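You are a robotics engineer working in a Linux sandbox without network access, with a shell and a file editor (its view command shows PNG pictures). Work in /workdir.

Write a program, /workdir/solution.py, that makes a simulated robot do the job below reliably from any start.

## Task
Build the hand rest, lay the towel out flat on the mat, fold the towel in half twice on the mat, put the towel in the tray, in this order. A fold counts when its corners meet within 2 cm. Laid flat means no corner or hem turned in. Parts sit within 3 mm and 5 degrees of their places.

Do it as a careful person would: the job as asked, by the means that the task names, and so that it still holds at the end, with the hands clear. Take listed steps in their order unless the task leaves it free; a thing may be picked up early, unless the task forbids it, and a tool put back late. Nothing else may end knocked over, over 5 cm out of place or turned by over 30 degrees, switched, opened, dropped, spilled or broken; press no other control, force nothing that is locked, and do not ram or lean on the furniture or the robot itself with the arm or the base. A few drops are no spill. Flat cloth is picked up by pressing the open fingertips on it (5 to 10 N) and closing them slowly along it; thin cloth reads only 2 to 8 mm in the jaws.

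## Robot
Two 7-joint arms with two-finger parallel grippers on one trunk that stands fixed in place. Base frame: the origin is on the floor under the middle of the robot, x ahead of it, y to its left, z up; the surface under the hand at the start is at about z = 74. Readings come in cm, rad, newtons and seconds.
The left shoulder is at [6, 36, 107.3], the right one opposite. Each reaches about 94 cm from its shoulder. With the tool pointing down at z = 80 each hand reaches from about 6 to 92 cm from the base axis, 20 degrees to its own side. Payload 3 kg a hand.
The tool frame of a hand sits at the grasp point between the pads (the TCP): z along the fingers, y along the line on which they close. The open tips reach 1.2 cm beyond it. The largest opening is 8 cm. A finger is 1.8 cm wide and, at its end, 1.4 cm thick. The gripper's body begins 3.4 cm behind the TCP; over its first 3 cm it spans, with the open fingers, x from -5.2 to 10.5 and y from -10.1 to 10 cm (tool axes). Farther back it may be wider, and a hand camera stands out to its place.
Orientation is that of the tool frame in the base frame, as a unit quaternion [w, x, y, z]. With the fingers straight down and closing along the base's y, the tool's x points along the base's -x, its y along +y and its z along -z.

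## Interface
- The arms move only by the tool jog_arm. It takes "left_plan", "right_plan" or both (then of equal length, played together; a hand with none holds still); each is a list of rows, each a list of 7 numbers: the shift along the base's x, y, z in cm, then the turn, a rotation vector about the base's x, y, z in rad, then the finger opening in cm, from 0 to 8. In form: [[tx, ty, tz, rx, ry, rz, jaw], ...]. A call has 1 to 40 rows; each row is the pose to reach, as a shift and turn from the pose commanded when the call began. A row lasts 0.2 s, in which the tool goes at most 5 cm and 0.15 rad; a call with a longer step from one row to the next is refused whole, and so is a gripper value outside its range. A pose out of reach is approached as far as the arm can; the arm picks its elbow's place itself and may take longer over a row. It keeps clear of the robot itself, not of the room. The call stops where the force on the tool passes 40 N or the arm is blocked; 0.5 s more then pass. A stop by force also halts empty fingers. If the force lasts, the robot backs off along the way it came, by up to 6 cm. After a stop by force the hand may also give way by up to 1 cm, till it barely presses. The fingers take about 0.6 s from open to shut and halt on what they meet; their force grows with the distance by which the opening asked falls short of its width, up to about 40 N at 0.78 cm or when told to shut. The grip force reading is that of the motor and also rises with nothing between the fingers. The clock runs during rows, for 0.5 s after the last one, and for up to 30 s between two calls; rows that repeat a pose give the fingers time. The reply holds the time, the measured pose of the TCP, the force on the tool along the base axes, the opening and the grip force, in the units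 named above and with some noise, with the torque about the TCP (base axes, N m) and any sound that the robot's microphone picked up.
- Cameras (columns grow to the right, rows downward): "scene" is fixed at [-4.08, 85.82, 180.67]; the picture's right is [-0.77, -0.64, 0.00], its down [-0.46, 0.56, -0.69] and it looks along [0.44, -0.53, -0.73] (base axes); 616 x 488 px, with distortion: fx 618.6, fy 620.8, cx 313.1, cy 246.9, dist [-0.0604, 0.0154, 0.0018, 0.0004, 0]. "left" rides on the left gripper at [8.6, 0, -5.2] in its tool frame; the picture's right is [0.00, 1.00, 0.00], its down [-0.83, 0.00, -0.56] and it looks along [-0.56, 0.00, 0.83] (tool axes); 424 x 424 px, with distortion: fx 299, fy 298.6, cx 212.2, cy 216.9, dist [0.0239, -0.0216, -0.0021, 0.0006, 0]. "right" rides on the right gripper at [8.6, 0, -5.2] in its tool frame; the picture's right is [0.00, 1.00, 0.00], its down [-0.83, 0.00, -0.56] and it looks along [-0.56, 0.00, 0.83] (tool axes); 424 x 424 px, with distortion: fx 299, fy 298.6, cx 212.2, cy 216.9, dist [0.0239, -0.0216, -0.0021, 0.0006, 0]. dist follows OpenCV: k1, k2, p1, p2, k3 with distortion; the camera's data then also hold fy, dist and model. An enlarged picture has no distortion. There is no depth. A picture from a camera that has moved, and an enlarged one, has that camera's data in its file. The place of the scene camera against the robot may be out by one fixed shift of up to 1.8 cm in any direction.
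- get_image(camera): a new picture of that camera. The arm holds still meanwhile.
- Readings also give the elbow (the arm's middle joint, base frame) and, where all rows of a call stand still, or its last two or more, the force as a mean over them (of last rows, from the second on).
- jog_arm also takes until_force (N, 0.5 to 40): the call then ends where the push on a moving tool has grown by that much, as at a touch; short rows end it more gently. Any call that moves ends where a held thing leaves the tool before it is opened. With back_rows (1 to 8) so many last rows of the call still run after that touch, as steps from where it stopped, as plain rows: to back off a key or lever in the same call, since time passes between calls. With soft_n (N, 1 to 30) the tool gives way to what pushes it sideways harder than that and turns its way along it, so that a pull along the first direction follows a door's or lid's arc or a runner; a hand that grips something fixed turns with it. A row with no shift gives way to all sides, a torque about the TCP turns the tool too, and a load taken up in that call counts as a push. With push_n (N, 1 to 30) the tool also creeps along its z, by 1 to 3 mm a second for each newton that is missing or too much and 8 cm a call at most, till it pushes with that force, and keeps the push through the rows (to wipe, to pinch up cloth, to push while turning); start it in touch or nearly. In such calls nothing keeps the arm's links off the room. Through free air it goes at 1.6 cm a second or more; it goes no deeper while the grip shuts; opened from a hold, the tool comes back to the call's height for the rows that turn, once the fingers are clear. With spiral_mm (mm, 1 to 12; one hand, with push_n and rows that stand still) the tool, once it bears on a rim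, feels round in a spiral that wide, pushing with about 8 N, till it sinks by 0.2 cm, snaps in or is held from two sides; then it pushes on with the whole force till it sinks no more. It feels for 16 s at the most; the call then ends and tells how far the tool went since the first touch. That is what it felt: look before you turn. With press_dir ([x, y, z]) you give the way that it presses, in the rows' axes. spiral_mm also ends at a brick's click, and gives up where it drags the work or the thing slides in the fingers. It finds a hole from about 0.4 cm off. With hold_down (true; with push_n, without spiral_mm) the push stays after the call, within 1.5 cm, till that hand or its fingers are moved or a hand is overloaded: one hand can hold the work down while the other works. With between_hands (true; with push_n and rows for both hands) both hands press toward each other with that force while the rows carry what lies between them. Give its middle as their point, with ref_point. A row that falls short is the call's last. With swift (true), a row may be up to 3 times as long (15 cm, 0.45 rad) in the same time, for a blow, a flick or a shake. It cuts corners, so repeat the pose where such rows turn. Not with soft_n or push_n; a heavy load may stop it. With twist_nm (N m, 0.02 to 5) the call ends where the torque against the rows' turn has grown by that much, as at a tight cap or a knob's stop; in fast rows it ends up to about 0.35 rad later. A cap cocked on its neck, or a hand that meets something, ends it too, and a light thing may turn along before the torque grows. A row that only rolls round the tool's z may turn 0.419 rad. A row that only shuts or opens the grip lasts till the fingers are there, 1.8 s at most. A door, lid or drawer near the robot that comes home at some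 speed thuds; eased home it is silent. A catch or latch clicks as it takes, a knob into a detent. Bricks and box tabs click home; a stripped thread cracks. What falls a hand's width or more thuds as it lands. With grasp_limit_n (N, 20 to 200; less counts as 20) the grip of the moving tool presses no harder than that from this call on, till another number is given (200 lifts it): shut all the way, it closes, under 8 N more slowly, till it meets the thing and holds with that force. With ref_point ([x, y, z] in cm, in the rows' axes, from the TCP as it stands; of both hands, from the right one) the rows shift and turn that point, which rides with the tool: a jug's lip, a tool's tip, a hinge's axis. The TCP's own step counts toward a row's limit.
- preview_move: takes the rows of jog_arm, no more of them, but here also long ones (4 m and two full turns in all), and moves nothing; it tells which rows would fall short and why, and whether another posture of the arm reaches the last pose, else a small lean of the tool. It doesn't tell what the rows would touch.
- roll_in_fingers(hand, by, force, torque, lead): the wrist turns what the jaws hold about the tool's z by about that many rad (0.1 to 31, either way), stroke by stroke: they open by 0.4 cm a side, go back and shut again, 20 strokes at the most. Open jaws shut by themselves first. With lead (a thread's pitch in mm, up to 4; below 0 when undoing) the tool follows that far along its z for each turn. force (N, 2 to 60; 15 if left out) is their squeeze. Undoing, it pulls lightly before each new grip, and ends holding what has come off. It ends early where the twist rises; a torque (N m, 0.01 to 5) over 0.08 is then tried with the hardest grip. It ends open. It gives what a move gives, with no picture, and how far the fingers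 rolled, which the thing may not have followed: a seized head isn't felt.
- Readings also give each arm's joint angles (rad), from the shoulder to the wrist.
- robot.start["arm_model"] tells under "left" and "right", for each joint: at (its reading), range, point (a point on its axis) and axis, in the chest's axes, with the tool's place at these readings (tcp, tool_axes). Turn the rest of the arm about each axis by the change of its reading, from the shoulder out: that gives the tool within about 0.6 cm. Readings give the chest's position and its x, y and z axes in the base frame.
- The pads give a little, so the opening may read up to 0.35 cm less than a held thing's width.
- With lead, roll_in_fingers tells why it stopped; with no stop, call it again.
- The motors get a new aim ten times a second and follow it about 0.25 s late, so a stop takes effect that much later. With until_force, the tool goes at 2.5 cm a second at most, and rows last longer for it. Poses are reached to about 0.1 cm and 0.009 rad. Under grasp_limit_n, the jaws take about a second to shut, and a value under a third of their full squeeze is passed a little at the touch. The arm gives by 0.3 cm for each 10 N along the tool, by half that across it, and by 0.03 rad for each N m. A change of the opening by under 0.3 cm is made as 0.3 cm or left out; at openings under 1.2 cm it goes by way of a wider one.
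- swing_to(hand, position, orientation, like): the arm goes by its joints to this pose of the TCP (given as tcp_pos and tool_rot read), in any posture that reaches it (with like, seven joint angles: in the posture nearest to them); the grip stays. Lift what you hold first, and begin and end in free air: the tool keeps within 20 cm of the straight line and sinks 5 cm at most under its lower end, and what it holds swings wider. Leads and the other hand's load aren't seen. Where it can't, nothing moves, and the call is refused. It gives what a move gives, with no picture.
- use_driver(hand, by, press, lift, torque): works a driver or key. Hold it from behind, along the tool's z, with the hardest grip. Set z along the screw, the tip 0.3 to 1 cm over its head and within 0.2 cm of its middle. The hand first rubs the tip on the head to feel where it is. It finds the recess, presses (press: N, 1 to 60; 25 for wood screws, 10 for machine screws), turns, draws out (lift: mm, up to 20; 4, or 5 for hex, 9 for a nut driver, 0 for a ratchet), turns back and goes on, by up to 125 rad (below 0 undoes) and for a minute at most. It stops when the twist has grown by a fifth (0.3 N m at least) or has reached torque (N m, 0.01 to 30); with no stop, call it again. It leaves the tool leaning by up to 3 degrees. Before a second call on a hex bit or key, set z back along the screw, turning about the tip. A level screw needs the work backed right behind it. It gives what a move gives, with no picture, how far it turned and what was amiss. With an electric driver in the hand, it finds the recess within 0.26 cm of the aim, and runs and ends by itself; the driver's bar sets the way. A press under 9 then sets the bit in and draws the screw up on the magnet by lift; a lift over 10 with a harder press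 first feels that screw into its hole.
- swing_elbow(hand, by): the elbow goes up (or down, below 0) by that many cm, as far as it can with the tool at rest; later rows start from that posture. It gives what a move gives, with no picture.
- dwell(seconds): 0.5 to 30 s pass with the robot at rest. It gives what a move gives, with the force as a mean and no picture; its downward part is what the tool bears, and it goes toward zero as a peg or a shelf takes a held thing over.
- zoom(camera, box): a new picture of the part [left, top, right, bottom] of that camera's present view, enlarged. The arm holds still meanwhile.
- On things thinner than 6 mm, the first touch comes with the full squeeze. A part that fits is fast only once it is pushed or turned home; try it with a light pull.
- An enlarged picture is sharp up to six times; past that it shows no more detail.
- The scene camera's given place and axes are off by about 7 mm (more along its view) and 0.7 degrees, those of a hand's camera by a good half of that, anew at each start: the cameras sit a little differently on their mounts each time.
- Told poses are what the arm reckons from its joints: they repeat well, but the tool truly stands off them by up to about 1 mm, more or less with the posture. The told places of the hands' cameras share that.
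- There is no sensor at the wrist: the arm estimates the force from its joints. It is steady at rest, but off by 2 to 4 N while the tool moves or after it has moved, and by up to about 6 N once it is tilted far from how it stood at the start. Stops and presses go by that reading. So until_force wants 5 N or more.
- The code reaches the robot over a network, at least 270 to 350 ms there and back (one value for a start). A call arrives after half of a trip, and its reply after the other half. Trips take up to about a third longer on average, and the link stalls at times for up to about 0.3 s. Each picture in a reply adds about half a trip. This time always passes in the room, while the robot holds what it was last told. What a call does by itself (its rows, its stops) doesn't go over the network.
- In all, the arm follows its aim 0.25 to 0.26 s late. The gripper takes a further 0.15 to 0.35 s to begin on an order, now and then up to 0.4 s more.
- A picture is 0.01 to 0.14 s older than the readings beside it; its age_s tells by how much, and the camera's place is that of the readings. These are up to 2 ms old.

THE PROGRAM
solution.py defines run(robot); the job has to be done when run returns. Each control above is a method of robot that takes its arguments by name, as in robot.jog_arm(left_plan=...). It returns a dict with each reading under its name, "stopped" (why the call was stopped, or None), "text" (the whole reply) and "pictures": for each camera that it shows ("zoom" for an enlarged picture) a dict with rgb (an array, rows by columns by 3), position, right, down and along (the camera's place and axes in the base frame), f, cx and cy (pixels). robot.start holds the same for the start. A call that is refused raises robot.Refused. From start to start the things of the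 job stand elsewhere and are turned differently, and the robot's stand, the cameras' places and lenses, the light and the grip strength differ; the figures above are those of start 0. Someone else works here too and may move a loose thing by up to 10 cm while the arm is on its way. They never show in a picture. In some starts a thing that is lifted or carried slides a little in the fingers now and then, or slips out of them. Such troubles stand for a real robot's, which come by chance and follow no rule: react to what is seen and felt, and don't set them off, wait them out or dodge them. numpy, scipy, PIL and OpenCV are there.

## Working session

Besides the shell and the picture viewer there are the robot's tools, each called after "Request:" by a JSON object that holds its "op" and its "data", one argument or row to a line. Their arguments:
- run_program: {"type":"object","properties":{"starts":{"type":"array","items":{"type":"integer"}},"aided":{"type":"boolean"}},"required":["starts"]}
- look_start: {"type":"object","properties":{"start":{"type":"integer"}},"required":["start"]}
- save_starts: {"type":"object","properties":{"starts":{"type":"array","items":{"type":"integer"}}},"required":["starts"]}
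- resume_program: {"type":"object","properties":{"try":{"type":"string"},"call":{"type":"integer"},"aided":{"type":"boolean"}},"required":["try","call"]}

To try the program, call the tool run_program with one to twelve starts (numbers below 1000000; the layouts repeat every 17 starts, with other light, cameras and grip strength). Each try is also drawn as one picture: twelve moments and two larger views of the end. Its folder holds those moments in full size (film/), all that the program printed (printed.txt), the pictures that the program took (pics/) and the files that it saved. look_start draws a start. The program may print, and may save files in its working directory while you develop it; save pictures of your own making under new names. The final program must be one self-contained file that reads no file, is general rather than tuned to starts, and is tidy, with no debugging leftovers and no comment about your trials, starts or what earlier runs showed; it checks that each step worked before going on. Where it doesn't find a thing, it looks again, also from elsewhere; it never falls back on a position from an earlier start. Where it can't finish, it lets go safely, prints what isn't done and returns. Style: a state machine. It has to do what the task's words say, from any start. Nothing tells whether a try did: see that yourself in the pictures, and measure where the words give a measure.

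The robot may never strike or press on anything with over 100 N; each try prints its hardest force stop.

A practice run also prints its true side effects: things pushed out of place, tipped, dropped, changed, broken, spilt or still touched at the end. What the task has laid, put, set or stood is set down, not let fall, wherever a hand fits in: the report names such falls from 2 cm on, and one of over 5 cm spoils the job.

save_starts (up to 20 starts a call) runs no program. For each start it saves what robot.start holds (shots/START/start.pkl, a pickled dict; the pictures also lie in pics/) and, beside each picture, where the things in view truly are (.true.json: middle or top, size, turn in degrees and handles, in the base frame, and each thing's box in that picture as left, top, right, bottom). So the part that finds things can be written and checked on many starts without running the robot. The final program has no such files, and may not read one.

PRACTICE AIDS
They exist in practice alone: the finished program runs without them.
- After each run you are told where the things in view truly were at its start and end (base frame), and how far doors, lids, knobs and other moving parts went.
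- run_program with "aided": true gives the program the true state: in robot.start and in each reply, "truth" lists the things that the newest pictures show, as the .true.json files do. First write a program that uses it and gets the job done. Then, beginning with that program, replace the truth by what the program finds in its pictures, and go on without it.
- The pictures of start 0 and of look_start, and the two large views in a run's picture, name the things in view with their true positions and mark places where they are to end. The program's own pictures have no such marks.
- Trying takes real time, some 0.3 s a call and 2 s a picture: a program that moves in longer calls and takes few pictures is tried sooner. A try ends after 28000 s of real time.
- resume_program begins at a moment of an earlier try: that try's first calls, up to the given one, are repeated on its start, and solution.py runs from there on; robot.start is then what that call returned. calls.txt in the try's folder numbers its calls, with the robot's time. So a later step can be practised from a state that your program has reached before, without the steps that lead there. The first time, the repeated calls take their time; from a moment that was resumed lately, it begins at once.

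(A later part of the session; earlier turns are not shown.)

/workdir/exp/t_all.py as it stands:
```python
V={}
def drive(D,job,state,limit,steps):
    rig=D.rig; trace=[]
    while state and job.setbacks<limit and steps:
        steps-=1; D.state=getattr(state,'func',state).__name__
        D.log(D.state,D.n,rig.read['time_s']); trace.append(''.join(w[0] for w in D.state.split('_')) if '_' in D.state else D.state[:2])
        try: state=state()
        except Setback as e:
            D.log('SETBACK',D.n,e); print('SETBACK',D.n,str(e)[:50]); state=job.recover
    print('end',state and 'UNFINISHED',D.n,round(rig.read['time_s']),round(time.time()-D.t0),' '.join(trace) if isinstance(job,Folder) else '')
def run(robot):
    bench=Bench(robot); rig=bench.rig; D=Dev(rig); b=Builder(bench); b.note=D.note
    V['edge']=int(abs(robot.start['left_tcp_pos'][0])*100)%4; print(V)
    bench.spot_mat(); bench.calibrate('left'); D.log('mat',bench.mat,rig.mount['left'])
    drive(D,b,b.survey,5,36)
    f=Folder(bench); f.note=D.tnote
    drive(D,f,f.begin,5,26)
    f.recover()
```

```bash
cd /workdir && wc -l src/*.py exp/harness.py exp/t_all.py && cat mk.sh lg.sh
```

```text
  176 src/a_base.py
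  195 src/b_rig.py
  249 src/c_things.py
  121 src/c_towel.py
  357 src/d_rest.py
  440 src/e_towel.py
   48 exp/harness.py
   18 exp/t_all.py
 1604 total
#!/bin/bash
cd /workdir; cat src/a_base.py src/c_things.py src/c_towel.py src/b_rig.py src/d_rest.py src/e_towel.py "$@" > solution.py; python3 -m py_compile solution.py
#!/bin/bash
# lg.sh RUN_startS [from-regex]
sed -n "/^${2:-begin}/,\$p" /workdir/runs/$1/log.txt | cut -c1-${3:-190}
```

```bash
cd /workdir && cat src/a_base.py src/b_rig.py
```

```text
import copy
import math
from dataclasses import dataclass
from functools import partial
from itertools import product, zip_longest

import cv2
import numpy as np
from scipy import ndimage, optimize
from scipy.spatial.transform import Rotation

HANDS = ("left", "right")
SIDE = {"left": 1.0, "right": -1.0}
OTHER = {"left": "right", "right": "left"}
UP = np.array([0.0, 0.0, 1.0])
TABLE = 74.0

# The arm, and the hand in tool axes; lengths are in cm throughout.
SHOULDER = {hand: np.array([6.0, 36.0 * side, 107.3]) for hand, side in SIDE.items()}
STRETCH = (22.5, 70.5)
WRIST_BEHIND, WRIST_ASIDE = 20.7, 8.8
TIP = 1.2
CAMERA_AT = np.array([8.6, 0.0, -5.2])
CAMERA_TILT = 0.597
CAMERA_AXES = np.array([[0.0, 1.0, 0.0], [-0.827, 0.0, -0.562], [-0.562, 0.0, 0.827]]).T

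# Colours as log(red / green) and log(blue / green), with the table top as grey.
COLOURS = {"grey": (0.0, 0.0), "salmon": (0.28, -0.04), "teal": (-0.28, 0.02), "pink": (0.58, 0.2),
           "purple": (0.22, 0.4), "wood": (0.22, -0.33), "brass": (0.3, -0.8)}
USUAL_CAST = (-0.01, 0.045)


# ---------------------------------------------------------------- geometry

def vec(*parts):
    """Joins numbers and sequences into one float vector."""
    return np.concatenate([np.atleast_1d(np.asarray(p, float)) for p in parts])


def unit(v):
    v = np.asarray(v, float)
    return v / np.maximum(np.linalg.norm(v, axis=-1, keepdims=True), 1e-9)


def dist(a, b):
    return float(np.linalg.norm(np.asarray(a, float) - np.asarray(b, float)))


def heading(angle):
    return np.array([math.cos(angle), math.sin(angle)])


def bearing(v):
    return math.atan2(v[1], v[0])


def across(v):
    """The plane vector turned a quarter turn to the left."""
    return np.array([-v[1], v[0]])


def wrap(angle, period=2 * math.pi):
    return (angle + period / 2) % period - period / 2


def turn(rotvec):
    return Rotation.from_rotvec(rotvec).as_matrix()


def rotvec(matrix):
    return Rotation.from_matrix(matrix).as_rotvec()


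def tool_rot(yaw=0.0, pitch=0.0, roll=0.0):
    """Fingers down, closing across the direction yaw. Pitch swings the tips along yaw, roll to its left."""
    down = np.diag([-1.0, 1.0, -1.0])
    return turn([0, 0, yaw]) @ turn([0, -pitch, 0]) @ turn([roll, 0, 0]) @ down


def place(points, pose):
    """Points of a thing in the base frame. Its pose is x, y, z, yaw and perhaps a slope along its length."""
    (c, s), (level, rise) = heading(pose[3]), heading(pose[4] if len(pose) > 4 else 0.0)
    axes = np.array([[c * level, s * level, rise], [-s, c, 0], [-c * rise, -s * rise, level]])
    return np.asarray(points, float) @ axes + pose[:3]


def compose(first, second):
    return vec(place(second[:3], first), first[3] + second[3])


def invert(pose):
    return vec(place(-pose[:3], vec(0, 0, 0, -pose[3])), -pose[3])


def at_height(xy, z):
    xy = np.asarray(xy, float)[..., :2]
    return np.concatenate([xy, np.full_like(xy[..., :1], z)], -1)


def box(xs, ys, zs):
    return np.array([(x, y, z) for x in xs for y in ys for z in zs], float)


# ---------------------------------------------------------------- pictures

class View:
    """A picture without distortion, sorted into colours, and the camera that took it."""

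    def __init__(self, picture, cast=USUAL_CAST):
        rgb = np.ascontiguousarray(picture["rgb"])
        self.pos = np.array(picture["position"], float)
        axes = np.array([picture["right"], picture["down"], picture["along"]], float).T
        self.rot = Rotation.from_matrix(axes).as_matrix()
        self.f = np.array([picture["f"], picture.get("fy", picture["f"])], float)
        self.c = np.array([picture["cx"], picture["cy"]], float)
        self.clear = np.ones(rgb.shape[:2], np.float32)
        if picture.get("dist") is not None:
            k = np.array([[self.f[0], 0, self.c[0]], [0, self.f[1], self.c[1]], [0, 0, 1]])
            maps = cv2.initUndistortRectifyMap(k, np.array(picture["dist"], float), None, k,
                                               rgb.shape[1::-1], cv2.CV_32FC1)
            rgb = cv2.remap(rgb, *maps, cv2.INTER_CUBIC, borderMode=cv2.BORDER_REPLICATE)
            self.clear = cv2.remap(self.clear, *maps, cv2.INTER_NEAREST)
        self.rgb = rgb
        self.light = np.log(cv2.GaussianBlur(rgb.astype(np.float32), (0, 0), 0.8) + 4)
        self.sort(cast)

    def sort(self, cast):
        self.chroma = self.light[..., [0, 2]] - self.light[..., 1:2] - np.float32(cast)
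        centres = np.array(list(COLOURS.values()), np.float32)
        self.labels = np.argmax(self.chroma @ centres.T - (centres ** 2).sum(1) / 2, -1)

    def mask(self, *colours):
        return np.isin(self.labels, [list(COLOURS).index(c) for c in colours]).astype(np.float32)

    def hide_fingers(self, opening):
        for side in (-1, 1):
            finger = np.vstack([box((-1.1, 1.1), (-0.2, 1.6), (TIP + 0.2,)), box((-1.4, 1.4), (-0.2, 2.4), (-1.5,)),
                                box((-1.6, 1.6), (0.0, 3.2), (-4.5,))])
            finger[:, 1] = side * (finger[:, 1] + opening / 2)
            self.hide(self.pos + (finger - CAMERA_AT) @ CAMERA_AXES @ self.rot.T)

    def hide(self, solid):
        """Marks what a convex solid covers as not seen."""
        cv2.fillConvexPoly(self.clear, cv2.convexHull(np.int32(np.round(self.project(solid)))), 0)

    def remounted(self, error):
        """The same picture, its camera shifted and turned by an error given in the camera's axes."""
        view = copy.copy(self)
        view.pos, view.rot = self.pos + self.rot @ error[:3], self.rot @ turn(error[3:])
        return view

    def depth(self, points):
        return np.maximum((np.asarray(points, float) - self.pos) @ self.rot[:, 2], 0.5)

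    def project(self, points):
        local = (np.asarray(points, float) - self.pos) @ self.rot
        return local[..., :2] / np.maximum(local[..., 2:], 0.5) * self.f + self.c

    def rays(self, pixels):
        flat = (np.asarray(pixels, float) - self.c) / self.f
        return np.concatenate([flat, np.ones_like(flat[..., :1])], -1) @ self.rot.T

    def on_plane(self, pixels, z):
        rays = self.rays(pixels)
        return self.pos + rays * (z - self.pos[2]) / np.minimum(rays[..., 2:], -1e-3)

    def pick(self, image, pixels):
        """The image's values at the pixels; NaN where the camera sees nothing."""
        where = np.moveaxis(pixels[..., ::-1], -1, 0)
        seen = ndimage.map_coordinates(self.clear, where, order=0) > 0
        return np.where(seen, ndimage.map_coordinates(image, where, order=1), np.nan)

    def sample(self, points, *colours):
        return self.pick(self.mask(*colours), self.project(points))




# ---------------------------------------------------------------- the robot

class Setback(Exception):
    """A step did not go as meant. The state machine looks again and takes it from there."""


def split_rot(hand, rot):
    """A tool orientation as a yaw, within the turn that the hand's wrist allows, and a lean."""
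    swing = np.cross(-UP, rot[:, 2])
    lean = unit(swing) * math.atan2(np.linalg.norm(swing), -rot[2, 2])
    upright = turn(-lean) @ rot
    middle = -0.9 * SIDE[hand]
    yaw = middle + wrap(bearing(-upright[:2, 0]) - middle)
    return vec(yaw, turn([0, 0, -yaw]) @ lean)


def join_rot(parts):
    return turn([0, 0, parts[0]]) @ turn(parts[1:]) @ tool_rot()


def leaning(towards, angle):
    """The turn that leans an upright hand's wrist in a direction."""
    return turn(vec(across(towards), 0) * angle)


def stretch(hand, pos, rot):
    """How far from the shoulder the wrist joint has to be for a tool pose."""
    to_shoulder = SHOULDER[hand] - (pos - WRIST_BEHIND * rot[:, 2])
    along = to_shoulder @ rot[:, 2]
    return math.hypot(along, np.linalg.norm(to_shoulder - along * rot[:, 2]) - WRIST_ASIDE)


def eased(hand, row):
    """A row of position, orientation and opening, with the tool leaning as far as the arm needs to get there."""
    pos, rot = row[:3], join_rot(row[3:7])
    outward = unit((pos - SHOULDER[hand])[:2]) * (1 if stretch(hand, pos, rot) < np.mean(STRETCH) else -1)
    for angle in np.arange(0, 1.0, 0.02):
        leant = leaning(outward, angle) @ rot
        if STRETCH[0] < stretch(hand, pos, leant) < STRETCH[1]:
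            return vec(pos, split_rot(hand, leant), row[7]) if angle else row
    return row


def subdivided(track, step):
    """Steps along a track of rows for one or two hands, none of them longer than the arms accept."""
    rows = [track[0]]
    for goal in track[1:]:
        change = goal - rows[-1]
        longest = max(np.linalg.norm(change[:, :3], axis=1).max() / step,
                      np.linalg.norm(change[:, 3:7], axis=1).max() / 0.13)
        rows += list(np.linspace(rows[-1], goal, max(1, math.ceil(longest - 0.01)) + 1)[1:])
    return rows


def camera_pose(eye, yaw=0.0, tilt=0.0):
    """The tool pose that puts the hand's camera at eye, looking down and by tilt towards yaw."""
    rot = tool_rot(yaw, tilt - CAMERA_TILT)
    return np.asarray(eye, float) - rot @ CAMERA_AT, rot


class Rig:
    """Moves the hands to poses in the base frame, and keeps the newest readings."""

    def __init__(self, robot):
        self.robot = robot
        self.read = dict(robot.start)
        self.jaw = {h: 0.0 if self.read[h + "_grip_force"] > 5 else min(self.width(h), 8.0) for h in HANDS}
        self.mount = {h: np.zeros(6) for h in HANDS}
        self.cast = {h: USUAL_CAST for h in HANDS}

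    def call(self, name, **args):
        try:
            reply = getattr(self.robot, name)(**args)
        except self.robot.Refused as refusal:
            raise Setback(f"{name} was refused: {refusal}") from refusal
        self.read.update(reply)
        return reply

    def pos(self, hand):
        return np.array(self.read[hand + "_tcp_pos"], float)

    def rot(self, hand):
        w, x, y, z = self.read[hand + "_tool_rot"]
        return Rotation.from_quat([x, y, z, w]).as_matrix()

    def yaw(self, hand):
        return split_rot(hand, self.rot(hand))[0]

    def pose(self, hand):
        return vec(self.pos(hand), self.yaw(hand))

    def width(self, hand):
        return float(self.read[hand + "_gripper_width"])

    def squeeze(self, hand):
        return float(self.read[hand + "_grip_force"])

    def force(self, hand):
        return np.array(self.read[hand + "_wrist_force"], float)

    def jog(self, plans, **options):
        """Plays rows as they are; returns why the call stopped, or None."""
        rows = {h + "_plan": np.round(np.array(plan, float), 4).tolist() for h, plan in plans.items()}
        stopped = self.call("jog_arm", **rows, **options)["stopped"]
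        for hand, plan in plans.items():
            self.jaw[hand] = float(plan[-1][6])
        return stopped

    def follow(self, ways, step=4.5, **options):
        """Takes each hand through its (position, rotation, opening) stations; None keeps a value."""
        track = [np.array([vec(self.pos(h), split_rot(h, self.rot(h)), self.jaw[h]) for h in ways])]
        for stations in zip_longest(*ways.values(), fillvalue=()):
            track.append(track[-1].copy())
            for hand, row, station in zip(ways, track[-1], stations):
                pos, rot, jaw = (*station, None, None, None)[:3]
                row[:3] = row[:3] if pos is None else pos
                row[3:7] = row[3:7] if rot is None else split_rot(hand, rot)
                row[7] = row[7] if jaw is None else jaw
        track = subdivided(track, step)
        track = subdivided(track[:1] + [np.array([*map(eased, ways, rows)]) for rows in track[1:]], step)
        for first in range(0, len(track) - 1, 40):
            plans = {}
            for hand, (base, *rows) in zip(ways, np.swapaxes(track[first:first + 41], 0, 1)):
                plans[hand] = [vec(row[:3] - base[:3], rotvec(join_rot(row[3:7]) @ join_rot(base[3:7]).T), row[7])
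                               for row in rows]
            stopped = self.jog(plans, **options)
            if stopped:
                return stopped
        return None

    def travel(self, step=4.5, **ways):
        """Like follow, through free air: a stop is a setback."""
        stopped = self.follow(ways, step)
        if stopped:
            raise Setback(stopped)

    def go(self, hand, pos=None, rot=None, jaw=None, step=4.5):
        self.travel(step, **{hand: [(pos, rot, jaw)]})

    def rise(self, hand, z):
        if self.pos(hand)[2] < z - 0.3:
            self.go(hand, vec(self.pos(hand)[:2], z), step=3.0)

    def settle(self, hand, pos, rot):
        """Brings the tool to a pose as exactly as the arm can."""
        for _ in range(3):
            self.go(hand, pos, rot, step=3.0)
            if dist(self.pos(hand)[:2], pos[:2]) < 0.04:
                break
        self.expect(hand, pos, rot)

    def expect(self, hand, pos, rot):
        if dist(self.pos(hand), pos) > 0.5 or np.linalg.norm(rotvec(self.rot(hand) @ rot.T)) > 0.1:
            raise Setback(f"the {hand} arm falls short")

    def unwind(self, hand):
        """Gives an arm its plain posture again, with the tool where it is."""
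        pos, side = self.pos(hand), SIDE[hand]
        swing = bearing(pos - SHOULDER[hand])
        self.call("swing_to", hand=hand, position=pos.tolist(), orientation=list(self.read[hand + "_tool_rot"]),
                  like=[-side * swing, -0.4, 0.0, 2.6, 0.0, 0.9, side * (self.yaw(hand) - swing)])

    def grip(self, hand, jaw):
        self.jog({hand: [vec(np.zeros(6), jaw)]})

    def lower(self, hand, z, force=6.0):
        """Goes straight down to the height z, or to a touch before it; returns whether it touched."""
        return self.follow({hand: [(vec(self.pos(hand)[:2], z),)]}, 0.4, until_force=force) is not None

    def look(self, hand, around=None):
        """A picture of the hand's camera; enlarged to the given points, if any."""
        if around is None:
            return self.corrected(hand, self.call("get_image", camera=hand)["pictures"][hand])
        whole = self.robot.start["pictures"][hand]
        size = whole["rgb"].shape[1]
        local = ((np.asarray(around, float) - self.pos(hand)) @ self.rot(hand) - CAMERA_AT) @ CAMERA_AXES
        pixels = local[:, :2] / np.maximum(local[:, 2:], 1.0) * whole["f"] + [whole["cx"], whole["cy"]]
        half = float(np.clip(np.ptp(pixels, axis=0).max() / 2, size / 10, size / 2))
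        middle = np.clip((pixels.min(0) + pixels.max(0)) / 2, half, size - half)
        box = [int(round(v)) for v in vec(middle - half, middle + half)]
        return self.corrected(hand, self.call("zoom", camera=hand, box=box)["pictures"]["zoom"])

    def corrected(self, hand, picture):
        view = View(picture, self.cast[hand])
        view.hide_fingers(self.width(hand))
        return view.remounted(self.mount[hand])

    def look_at(self, hand, point, far, yaw=0.0, tilt=0.0, around=None):
        """Takes the hand's camera to where it sees the point from that far, and takes a picture."""
        self.go(hand, *camera_pose(point + far * vec(-math.sin(tilt) * heading(yaw), math.cos(tilt)), yaw, tilt))
        return self.look(hand, around)
```

```bash
cd /workdir && cat src/c_things.py src/c_towel.py
```

```text
# ---------------------------------------------------------------- finding rigid things

def ring(length, width, radius, z):
    """The outline of a rectangle with round corners."""
    angles = np.linspace(0, math.pi / 2, 7)
    corner = np.c_[length / 2 - radius + radius * np.cos(angles), width / 2 - radius + radius * np.sin(angles)]
    return at_height(np.vstack([corner * s for s in ((1, 1), (-1, 1), (-1, -1), (1, -1))]), z)


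def slab(length, width, radius, low, high):
    return np.vstack([ring(length, width, radius, low), ring(length, width, radius, high)])


def turned(*profile):
    """The convex pieces of a round thing, from its (height, radius) profile."""
    rings = [ring(2 * r, 2 * r, r, z) for z, r in profile]
    return [np.vstack(pair) for pair in zip(rings, rings[1:])]


@dataclass(eq=False)
class Kind:
    name: str
    colours: tuple
    length: float
    width: float
    height: float
    solids: list


MAT = Kind("mat", ("salmon",), 36.0, 35.0, 0.2, [slab(36.0, 35.0, 2.0, 0.1, 0.2)])
TRAY = Kind("tray", ("teal",), 20.5, 20.5, 2.2, [np.vstack([ring(19.9, 19.9, 1.5, 0), ring(20.5, 20.5, 1.8, 2.2)])])
FOOT = Kind("foot", ("wood", "brass"), 20.0, 7.5, 1.4, [slab(20.0, 7.5, 0.2, 0, 1.4)])
CRADLE = Kind("cradle", ("wood", "brass"), 20.0, 5.6, 2.6, [slab(20.0, 5.6, 0.3, 0, 2.6)])
CUSHION = Kind("cushion", ("pink",), 18.6, 4.4, 3.0,
               [np.vstack([slab(18.6, 4.4, 0.6, 0.3, 2.5), slab(17.8, 3.6, 0.3, 0, 3.0)])])
LEG = Kind("leg", ("brass",), 2.6, 2.6, 5.0,
           turned((0, 1.3), (0.9, 1.1), (4.0, 1.1), (4.5, 1.3), (5.0, 1.3)) + turned((5.0, 0.45), (6.2, 0.4)))
FALLEN_LEG = Kind("fallen leg", ("brass",), 6.2, 2.6, 2.6,
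                  [(solid - vec(0, 0, 2.9)) @ turn([0, -math.pi / 2, 0]) + vec(0, 0, 1.3) for solid in LEG.solids])
MAT_TOP = TABLE + MAT.height

# Where the parts belong, seen from the foot.
LEG_SEATS = [vec(side * 6.8, 0, FOOT.height, 0) for side in (-1, 1)]
CRADLE_SEAT = vec(0, 0, FOOT.height + LEG.height, 0)
CUSHION_SEAT = CRADLE_SEAT + vec(0, 0, 1.8, 0)
FRAME = Kind("frame", ("wood", "brass"), 20.0, 5.6, CRADLE_SEAT[2] + CRADLE.height,
             FOOT.solids + [place(CRADLE.solids[0], CRADLE_SEAT)])


def silhouette(view, kind, pose):
    """Points of the thing that make its outline in the picture, and the outward directions there."""
    pixels = [view.project(place(solid, pose)).astype(np.float32) for solid in kind.solids]
    hulls = [cv2.convexHull(p, returnPoints=False)[:, 0] for p in pixels]
    points, normals = [], []
    for k, (solid, hull) in enumerate(zip(kind.solids, hulls)):
        corners = solid[np.append(hull, hull[0])]
        run = np.append(0, np.cumsum(np.linalg.norm(np.diff(corners, axis=0), axis=1)))
        along = np.arange(0.1, run[-1], max(0.25, run[-1] / 200))
        own = np.stack([np.interp(along, run, c) for c in corners.T], -1)
        side = np.diff(view.project(place(corners, pose)), axis=0)[np.searchsorted(run, along) - 1]
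        out = unit(np.c_[side[:, 1], -side[:, 0]])
        outside = view.project(place(own, pose)) + out
        keep = np.ones(len(own), bool)
        for other in set(range(len(hulls))) - {k}:
            keep &= [cv2.pointPolygonTest(pixels[other][hulls[other]], tuple(p), False) < 0 for p in outside]
        points.append(own[keep])
        normals.append(out[keep])
    return np.vstack(points), np.vstack(normals)


class Edges:
    """Where the thing's colour really ends in one picture, within reach of the outline of a guessed pose."""

    def __init__(self, view, kind, pose, reach):
        points, normals = silhouette(view, kind, pose)
        scale = view.f[0] / view.depth(place(points, pose))
        pixels = view.project(place(points, pose))
        steps = np.arange(-reach - 0.3, reach + 0.31, 0.05)
        lines = pixels[:, None] + normals[:, None] * (steps * scale[:, None])[..., None]
        profile = view.pick(view.mask(*kind.colours), lines)
        seen = ~np.isnan(profile).any(1)
        fall = ndimage.correlate1d(np.nan_to_num(profile), [1, 1, 1, 1, 1, 0, 0, 0, -1, -1, -1, -1, -1])[:, 6:-6] / 5
        best = np.argmax(fall - 0.1 * np.abs(steps[6:-6]) / reach, 1)
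        found = seen & (fall[np.arange(len(best)), best] > 0.5)
        pixels = pixels + normals * (steps[6:-6][best] * scale)[:, None]
        self.total, self.seen = len(points), int(seen.sum())
        self.points, self.normals, self.scale = points[found], normals[found], scale[found]
        self.pixels = self.sharpen(view, pixels[found])

    def sharpen(self, view, pixels):
        """Moves rough edge pixels to where half of the colour is the thing's, whatever the shade outside."""
        span = np.maximum(6.0, 0.25 * self.scale)[:, None]
        lines = pixels[:, None] + self.normals[:, None] * (np.linspace(-1, 1, 25) * span)[..., None]
        rgb = np.stack([ndimage.map_coordinates(np.float32(c), lines.T[::-1], order=1, mode="nearest").T
                        for c in cv2.split(view.rgb)], -1)
        inner, outer = rgb[:, :5].mean(1), unit(rgb[:, -5:].mean(1))
        own = inner - outer * (inner * outer).sum(1, keepdims=True)
        share = (rgb * own[:, None]).sum(2) / np.maximum((own * own).sum(1, keepdims=True), 1e-3)
        return pixels + self.normals * span * (2 * np.clip(2 * share - 0.5, 0, 1).mean(1, keepdims=True) - 1)

    def misses(self, view, pose):
        """How far the outline of a pose lies from these edges, in cm."""
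        return ((view.project(place(self.points, pose)) - self.pixels) * self.normals).sum(1) / self.scale


def fit(views, kind, pose, free=(0, 1, 3), reach=1.2):
    """Moves a guessed pose onto the edges seen; returns it, and the share of its outline that they bear out."""
    values = vec(pose, np.zeros(5 - len(pose)), 0.0)
    free = [k for k in free if k < 3 or kind is not LEG] + [5]
    for step in (reach, max(reach / 2, 0.5), 0.5, 0.4):
        edges, before = [Edges(view, kind, values[:5], step) for view in views], values.copy()

        def misses(tried):
            values[free] = tried
            return vec(*(e.misses(view, values[:5]) + values[5] for e, view in zip(edges, views)),
                       0.05 * (values - before), np.full(8, values[5]))

        values[free] = optimize.least_squares(misses, before[free], loss="cauchy", f_scale=step / 3).x
    good = sum((np.abs(e.misses(view, values[:5])) < 0.25).sum() for e, view in zip(edges, views))
    return values[:5], good / max(sum(e.seen for e in edges), 0.25 * sum(e.total for e in edges), 1)


def calibrate(views, mat):
    """The error of a camera's mount and the mat's pose, from pictures of the mat from several sides."""
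    values = vec(np.zeros(6), mat[[0, 1, 3]], 0.0)
    for reach in (2.0, 1.0, 0.5, 0.5):
        pose = vec(values[6:8], TABLE, values[8])
        edges = [Edges(view.remounted(values[:6]), MAT, pose, reach) for view in views]

        def misses(v):
            tried = vec(v[6:8], TABLE, v[8])
            return vec(*(e.misses(view.remounted(v[:6]), tried) + v[9] / e.scale for e, view in zip(edges, views)),
                       v[:3] * 0.2, v[3:6] * 10, v[9] * 0.1)

        result = optimize.least_squares(misses, values, loss="cauchy", f_scale=reach / 5)
        values = result.x
    return values[:6], vec(values[6:8], TABLE, values[8]), float(np.median(np.abs(result.fun)))


class Grid:
    """Cells on a level plane."""

    def __init__(self, low, high, cell):
        self.low, self.cell = np.asarray(low, float), cell
        self.xy = np.stack(np.meshgrid(*(np.arange(a, b, cell) for a, b in zip(low, high)), indexing="ij"), -1)

    def holds(self, point):
        return bool(np.all(point[:2] > self.low) and np.all(point[:2] < self.xy[-1, -1]))

    def colour(self, views, z, *colours):
        """1 where all views that see a cell show one of the colours, 0 where not, NaN where none sees it."""
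        return np.fmin.reduce([view.sample(at_height(self.xy, z), *colours) for view in views])

    def peaks(self, score, least, apart, count):
        score, found = score.copy(), []
        while len(found) < count and score.max() > least:
            index = np.unravel_index(score.argmax(), score.shape)
            found.append(index)
            score[np.linalg.norm(self.xy - self.xy[index], axis=-1) < apart] = -1
        return found


def search(views, kind, grid, z=TABLE):
    """Poses at which a flat-topped thing stands out from its surroundings by colour, the clearest first."""
    top = np.nan_to_num(grid.colour(views, z + kind.height, *kind.colours), nan=0.5).astype(np.float32)
    half = int((math.hypot(kind.length, kind.width) / 2 + 2) / grid.cell)
    offsets = np.moveaxis(np.mgrid[-half:half + 1, -half:half + 1], 0, -1) * grid.cell
    yaws, scores = np.arange(0, math.pi, math.pi / 40), []
    for yaw in yaws:
        beyond = np.maximum(np.abs(offsets @ heading(yaw)) - kind.length / 2,
                            np.abs(offsets @ across(heading(yaw))) - kind.width / 2)
        inside, around = beyond < 0, (beyond >= 0) & (beyond < 1.2)
        kernel = inside / inside.sum() - around / around.sum()
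        scores.append(cv2.filter2D(top, -1, kernel, borderType=cv2.BORDER_REPLICATE))
    scores = np.array(scores)
    return [vec(grid.xy[i], z, yaws[scores[(slice(None), *i)].argmax()])
            for i in grid.peaks(scores.max(0), 0.4, kind.length / 2, 3)]


def find(views, kind, grid, levels=(TABLE,), hints=(), least=0.5):
    """The pose of a thing of this kind that the pictures bear out best, or None."""
    guesses = [*hints, *(guess for z in levels for guess in search(views, kind, grid, z))]
    fits = [fit(views, kind, guess, range(5)) for guess in guesses]
    pose, support = max((f for f in fits if grid.holds(f[0])), key=lambda f: f[1], default=(None, 0))
    return pose if support > least else None


def leg_evidence(views, feet):
    """For each place of a standing leg, how well the pictures agree on brass all the way up."""
    total, weights = 0.0, 0.0
    for view in views:
        column = np.array([view.sample(feet + z * UP, "brass") for z in (0.3, 1.2, 2.5, 3.8, 4.8)])
        seen = (~np.isnan(column)).sum(0)
        slant = np.arccos(unit(view.pos - feet)[..., 2])
        weight = np.clip((slant - 0.25) / 0.25, 0.1, 1.0) * (seen >= 3)
        total, weights = total + weight * np.nansum(column, 0) / np.maximum(seen, 1), weights + weight
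    return total / np.maximum(weights, min(1.5, len(views)))


def find_legs(views, grid):
    """The poses of the legs that stand upright, the surest first."""
    fits = []
    for z in (TABLE, TABLE + FOOT.height):
        score = ndimage.gaussian_filter(leg_evidence(views, at_height(grid.xy, z)), 0.5 / grid.cell)
        fits += [fit(views, LEG, vec(grid.xy[i], z, 0), range(3)) for i in grid.peaks(score, 0.35, 2.4, 3)]
    legs = []
    for pose, support in sorted(fits, key=lambda f: -f[1]):
        if support > 0.45 and all(dist(pose[:2], other[:2]) > 2.4 for other in legs):
            legs.append(pose)
    return legs


def find_fallen_leg(views, grid, known):
    """The pose of a leg that lies on its side, apart from the known legs, or None."""
    cells = np.array([at_height(grid.xy, TABLE + z) for z in np.arange(0.7, 5.0, 0.6)])
    shares = np.array([view.sample(cells, "brass") for view in views])
    brass = np.nansum(shares, 0) / np.maximum((~np.isnan(shares)).sum(0), 2)
    for leg in known:
        brass[:, np.linalg.norm(grid.xy - leg[:2], axis=-1) < 2.2] = 0
    score = ndimage.gaussian_filter(brass, (1, 0.7 / grid.cell, 0.7 / grid.cell))
    fits = []
    for index in grid.peaks(score.max(0), 0.35, 5.0, 2):
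        weights = (brass ** 3 * (np.linalg.norm(grid.xy - grid.xy[index], axis=-1) < 4)).ravel()
        middle = np.average(cells.reshape(-1, 3), 0, weights)
        yaw = bearing(np.linalg.eigh(np.cov(cells.reshape(-1, 3)[:, :2].T, aweights=weights))[1][:, 1])
        fits += [fit(views, FALLEN_LEG, vec(middle[:2] + 0.4 * heading(a), middle[2] - 1.3, a), range(5))
                 for a in (yaw, yaw + math.pi)]
    pose, support = max(fits, key=lambda f: f[1], default=(None, 0))
    return pose if support > 0.3 else None


def top_points(kind, pose):
    """Points spread over the top of a thing, for keeping clear of it."""
    xs, ys = (np.linspace(-size / 2, size / 2, int(size) + 2) for size in (kind.length, kind.width))
    return place(box(xs, ys, [max(solid[:, 2].max() for solid in kind.solids)]), pose)


def hand_clearance(pose, opening, obstacles):
    """The least gap between the upright hand at a pose, or on its way down to it, and the points."""
    local = place(obstacles, invert(pose))
    local[:, 1] = np.abs(local[:, 1])
    gaps = []
    for low, high in (((-1.0, opening / 2, -TIP), (1.0, opening / 2 + 1.6)),
                      ((-1.2, opening / 2, 1.0), (1.2, opening / 2 + 2.8)),
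                      ((-4.0, -1, 3.4), (4.0, 10.2)), ((-10.5, -1, 3.4), (0, 2.5))):
        gaps.append(np.maximum((low - local).max(1), (local[:, :2] - high).max(1)).min())
    return min(gaps)


# ---------------------------------------------------------------- seeing the towel

TOWEL = 29.5
LAYER = 0.43


@dataclass(eq=False)
class Corner:
    """A pointed place of the towel's outline. The less its doubt, the likelier it is one of the towel's own."""
    tip: np.ndarray
    inward: np.ndarray
    angle: float
    blunt: float
    rough: float
    creased: float
    view: View

    @property
    def doubt(self):
        return math.hypot((self.angle - 1.5) / 0.3, self.blunt / 0.4, self.rough / 0.08, self.creased / 0.06)


def straight_line(points):
    """The middle of some points, their direction from the first to the last, and their scatter about it."""
    middle = points.mean(0)
    _, spread, axes = np.linalg.svd(points - middle, full_matrices=False)
    return middle, axes[0] * np.sign(axes[0] @ (points[-1] - points[0])), spread[1] / math.sqrt(len(points))


class Outline:
    """The edge of the towel in one picture, taken to lie at the height z, as points in counter-clockwise order."""

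    STEP = 0.2

    def __init__(self, view, middle, radius, z=MAT_TOP + LAYER):
        grid = Grid(middle[:2] - radius, middle[:2] + radius, 0.12)
        self.view, self.z = view, z
        cover = view.sample(at_height(grid.xy, z), "purple")
        cloth = cv2.GaussianBlur(np.nan_to_num(cover), (0, 0), 1.0) > 0.5
        contours = cv2.findContours(np.uint8(cloth), cv2.RETR_EXTERNAL, cv2.CHAIN_APPROX_NONE)[0]
        cells = max(contours, key=cv2.contourArea, default=np.zeros((1, 1, 2), np.int32))
        self.area = cv2.contourArea(cells) * grid.cell ** 2
        if self.area < 8:
            raise Setback("the towel is not to be seen")
        cells = cells[:, 0, ::-1]
        points = ndimage.gaussian_filter1d(grid.xy[tuple(cells.T)], 1.0, axis=0, mode="wrap")
        hidden = ndimage.binary_dilation(np.isnan(cover), iterations=3, border_value=1)[tuple(cells.T)]
        run = np.cumsum(np.linalg.norm(points - np.roll(points, 1, 0), axis=1))
        along = np.arange(0, run[-1], self.STEP)
        self.points = np.stack([np.interp(along, run, c, period=run[-1]) for c in points.T], -1)
        self.hidden = np.interp(along, run, hidden, period=run[-1]) > 0
        moments = cv2.moments(np.float32(self.points))
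        self.middle = np.array([moments["m10"], moments["m01"]]) / moments["m00"]
        self.corners = self.find_corners()

    def depth(self, point):
        """How far inside the outline a point lies."""
        return cv2.pointPolygonTest(np.float32(self.points), (float(point[0]), float(point[1])), True)

    def find_corners(self):
        span = int(2.0 / self.STEP)
        ahead, behind = (unit(np.roll(self.points, k, 0) - self.points) for k in (-span, span))
        angles = np.arctan2((across(ahead.T).T * behind).sum(1), (ahead * behind).sum(1)) % (2 * math.pi)
        sharpest = (angles == ndimage.minimum_filter1d(angles, 2 * span - 1, mode="wrap")) & (angles < 2.3)
        seen = ~ndimage.maximum_filter1d(self.hidden, 2 * span + 1, mode="wrap")
        return sorted((self.corner_at(k) for k in np.flatnonzero(sharpest & seen)), key=lambda corner: corner.doubt)

    def corner_at(self, index):
        steps = np.arange(int(0.7 / self.STEP), int(3.6 / self.STEP))
        (one, first, scatter), (two, second, other) = (
            straight_line(self.points.take(index + way * steps, 0, mode="wrap")) for way in (1, -1))
        meeting = one + first * np.linalg.lstsq(np.c_[first, -second], two - one, rcond=1e-3)[0][0]
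        inward = unit(across(first - second))
        near = self.points.take(index + np.arange(-5, 6), 0, mode="wrap")
        tip = near[np.argmin(near @ inward)]
        weights = box(np.arange(0.6, 3.6, 0.25), np.arange(0.6, 3.6, 0.25), (1,))
        wedge = at_height(meeting + weights[:, :2] @ [first, second], self.z)
        light = np.nan_to_num(self.view.pick(self.view.light.mean(2), self.view.project(wedge)))
        creased = float(np.std(light - weights @ np.linalg.lstsq(weights, light, rcond=None)[0]))
        return Corner(tip, inward, math.acos(np.clip(first @ second, -1, 1)), dist(tip, meeting),
                      max(scatter, other), creased, self.view)

    def corner_near(self, point, reach):
        return min((c for c in self.corners if dist(c.tip, point[:2]) < reach),
                   key=lambda c: dist(c.tip, point[:2]), default=None)

    def farthest(self, distances):
        """The corner, sharp or not, at the point for which the given number is greatest."""
        return self.corner_at(int(np.argmax(np.where(self.hidden, -np.inf, distances))))

    def tip_near(self, corner):
        """The same tip as a corner seen in another picture; None if no edge runs there."""
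        gaps = np.linalg.norm(self.points - corner.tip, axis=1)
        if gaps[~self.hidden].min(initial=9) > 2.5:
            return None
        return self.corner_near(corner.tip, 2.0) or self.farthest(np.where(gaps < 2.5, -self.points @ corner.inward, -np.inf))

    def stray(self, start, end):
        """How far the outline strays from the straight line between two points."""
        return max(abs(self.depth(point)) for point in np.linspace(start, end, 20))

    def quad(self):
        """The outline's four main corners, counter-clockwise from the near right one."""
        frame = cv2.boxPoints(cv2.minAreaRect(np.float32(self.points)))
        frame = sorted(frame, key=lambda point: bearing(point - self.middle))
        return [self.corner_near(point, 2.5) or self.farthest(self.points @ (point - self.middle)) for point in frame]


def sides(corners):
    """The lengths of the right, far, left and near side."""
    return np.array([dist(a.tip, b.tip) for a, b in zip(corners, corners[1:] + corners[:1])])


def lies_flat(outline):
    """Whether the outline is the whole square, with no corner or hem turned in."""
    corners = outline.quad()
    return (outline.area > 0.95 * TOWEL ** 2 and sides(corners).min() > TOWEL - 1.2
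            and all(abs(c.angle - math.pi / 2) < 0.3 and c.blunt < 0.7 for c in corners)
            and all(outline.stray(a.tip, b.tip) < 1.1 for a, b in zip(corners, corners[1:] + corners[:1])))
```

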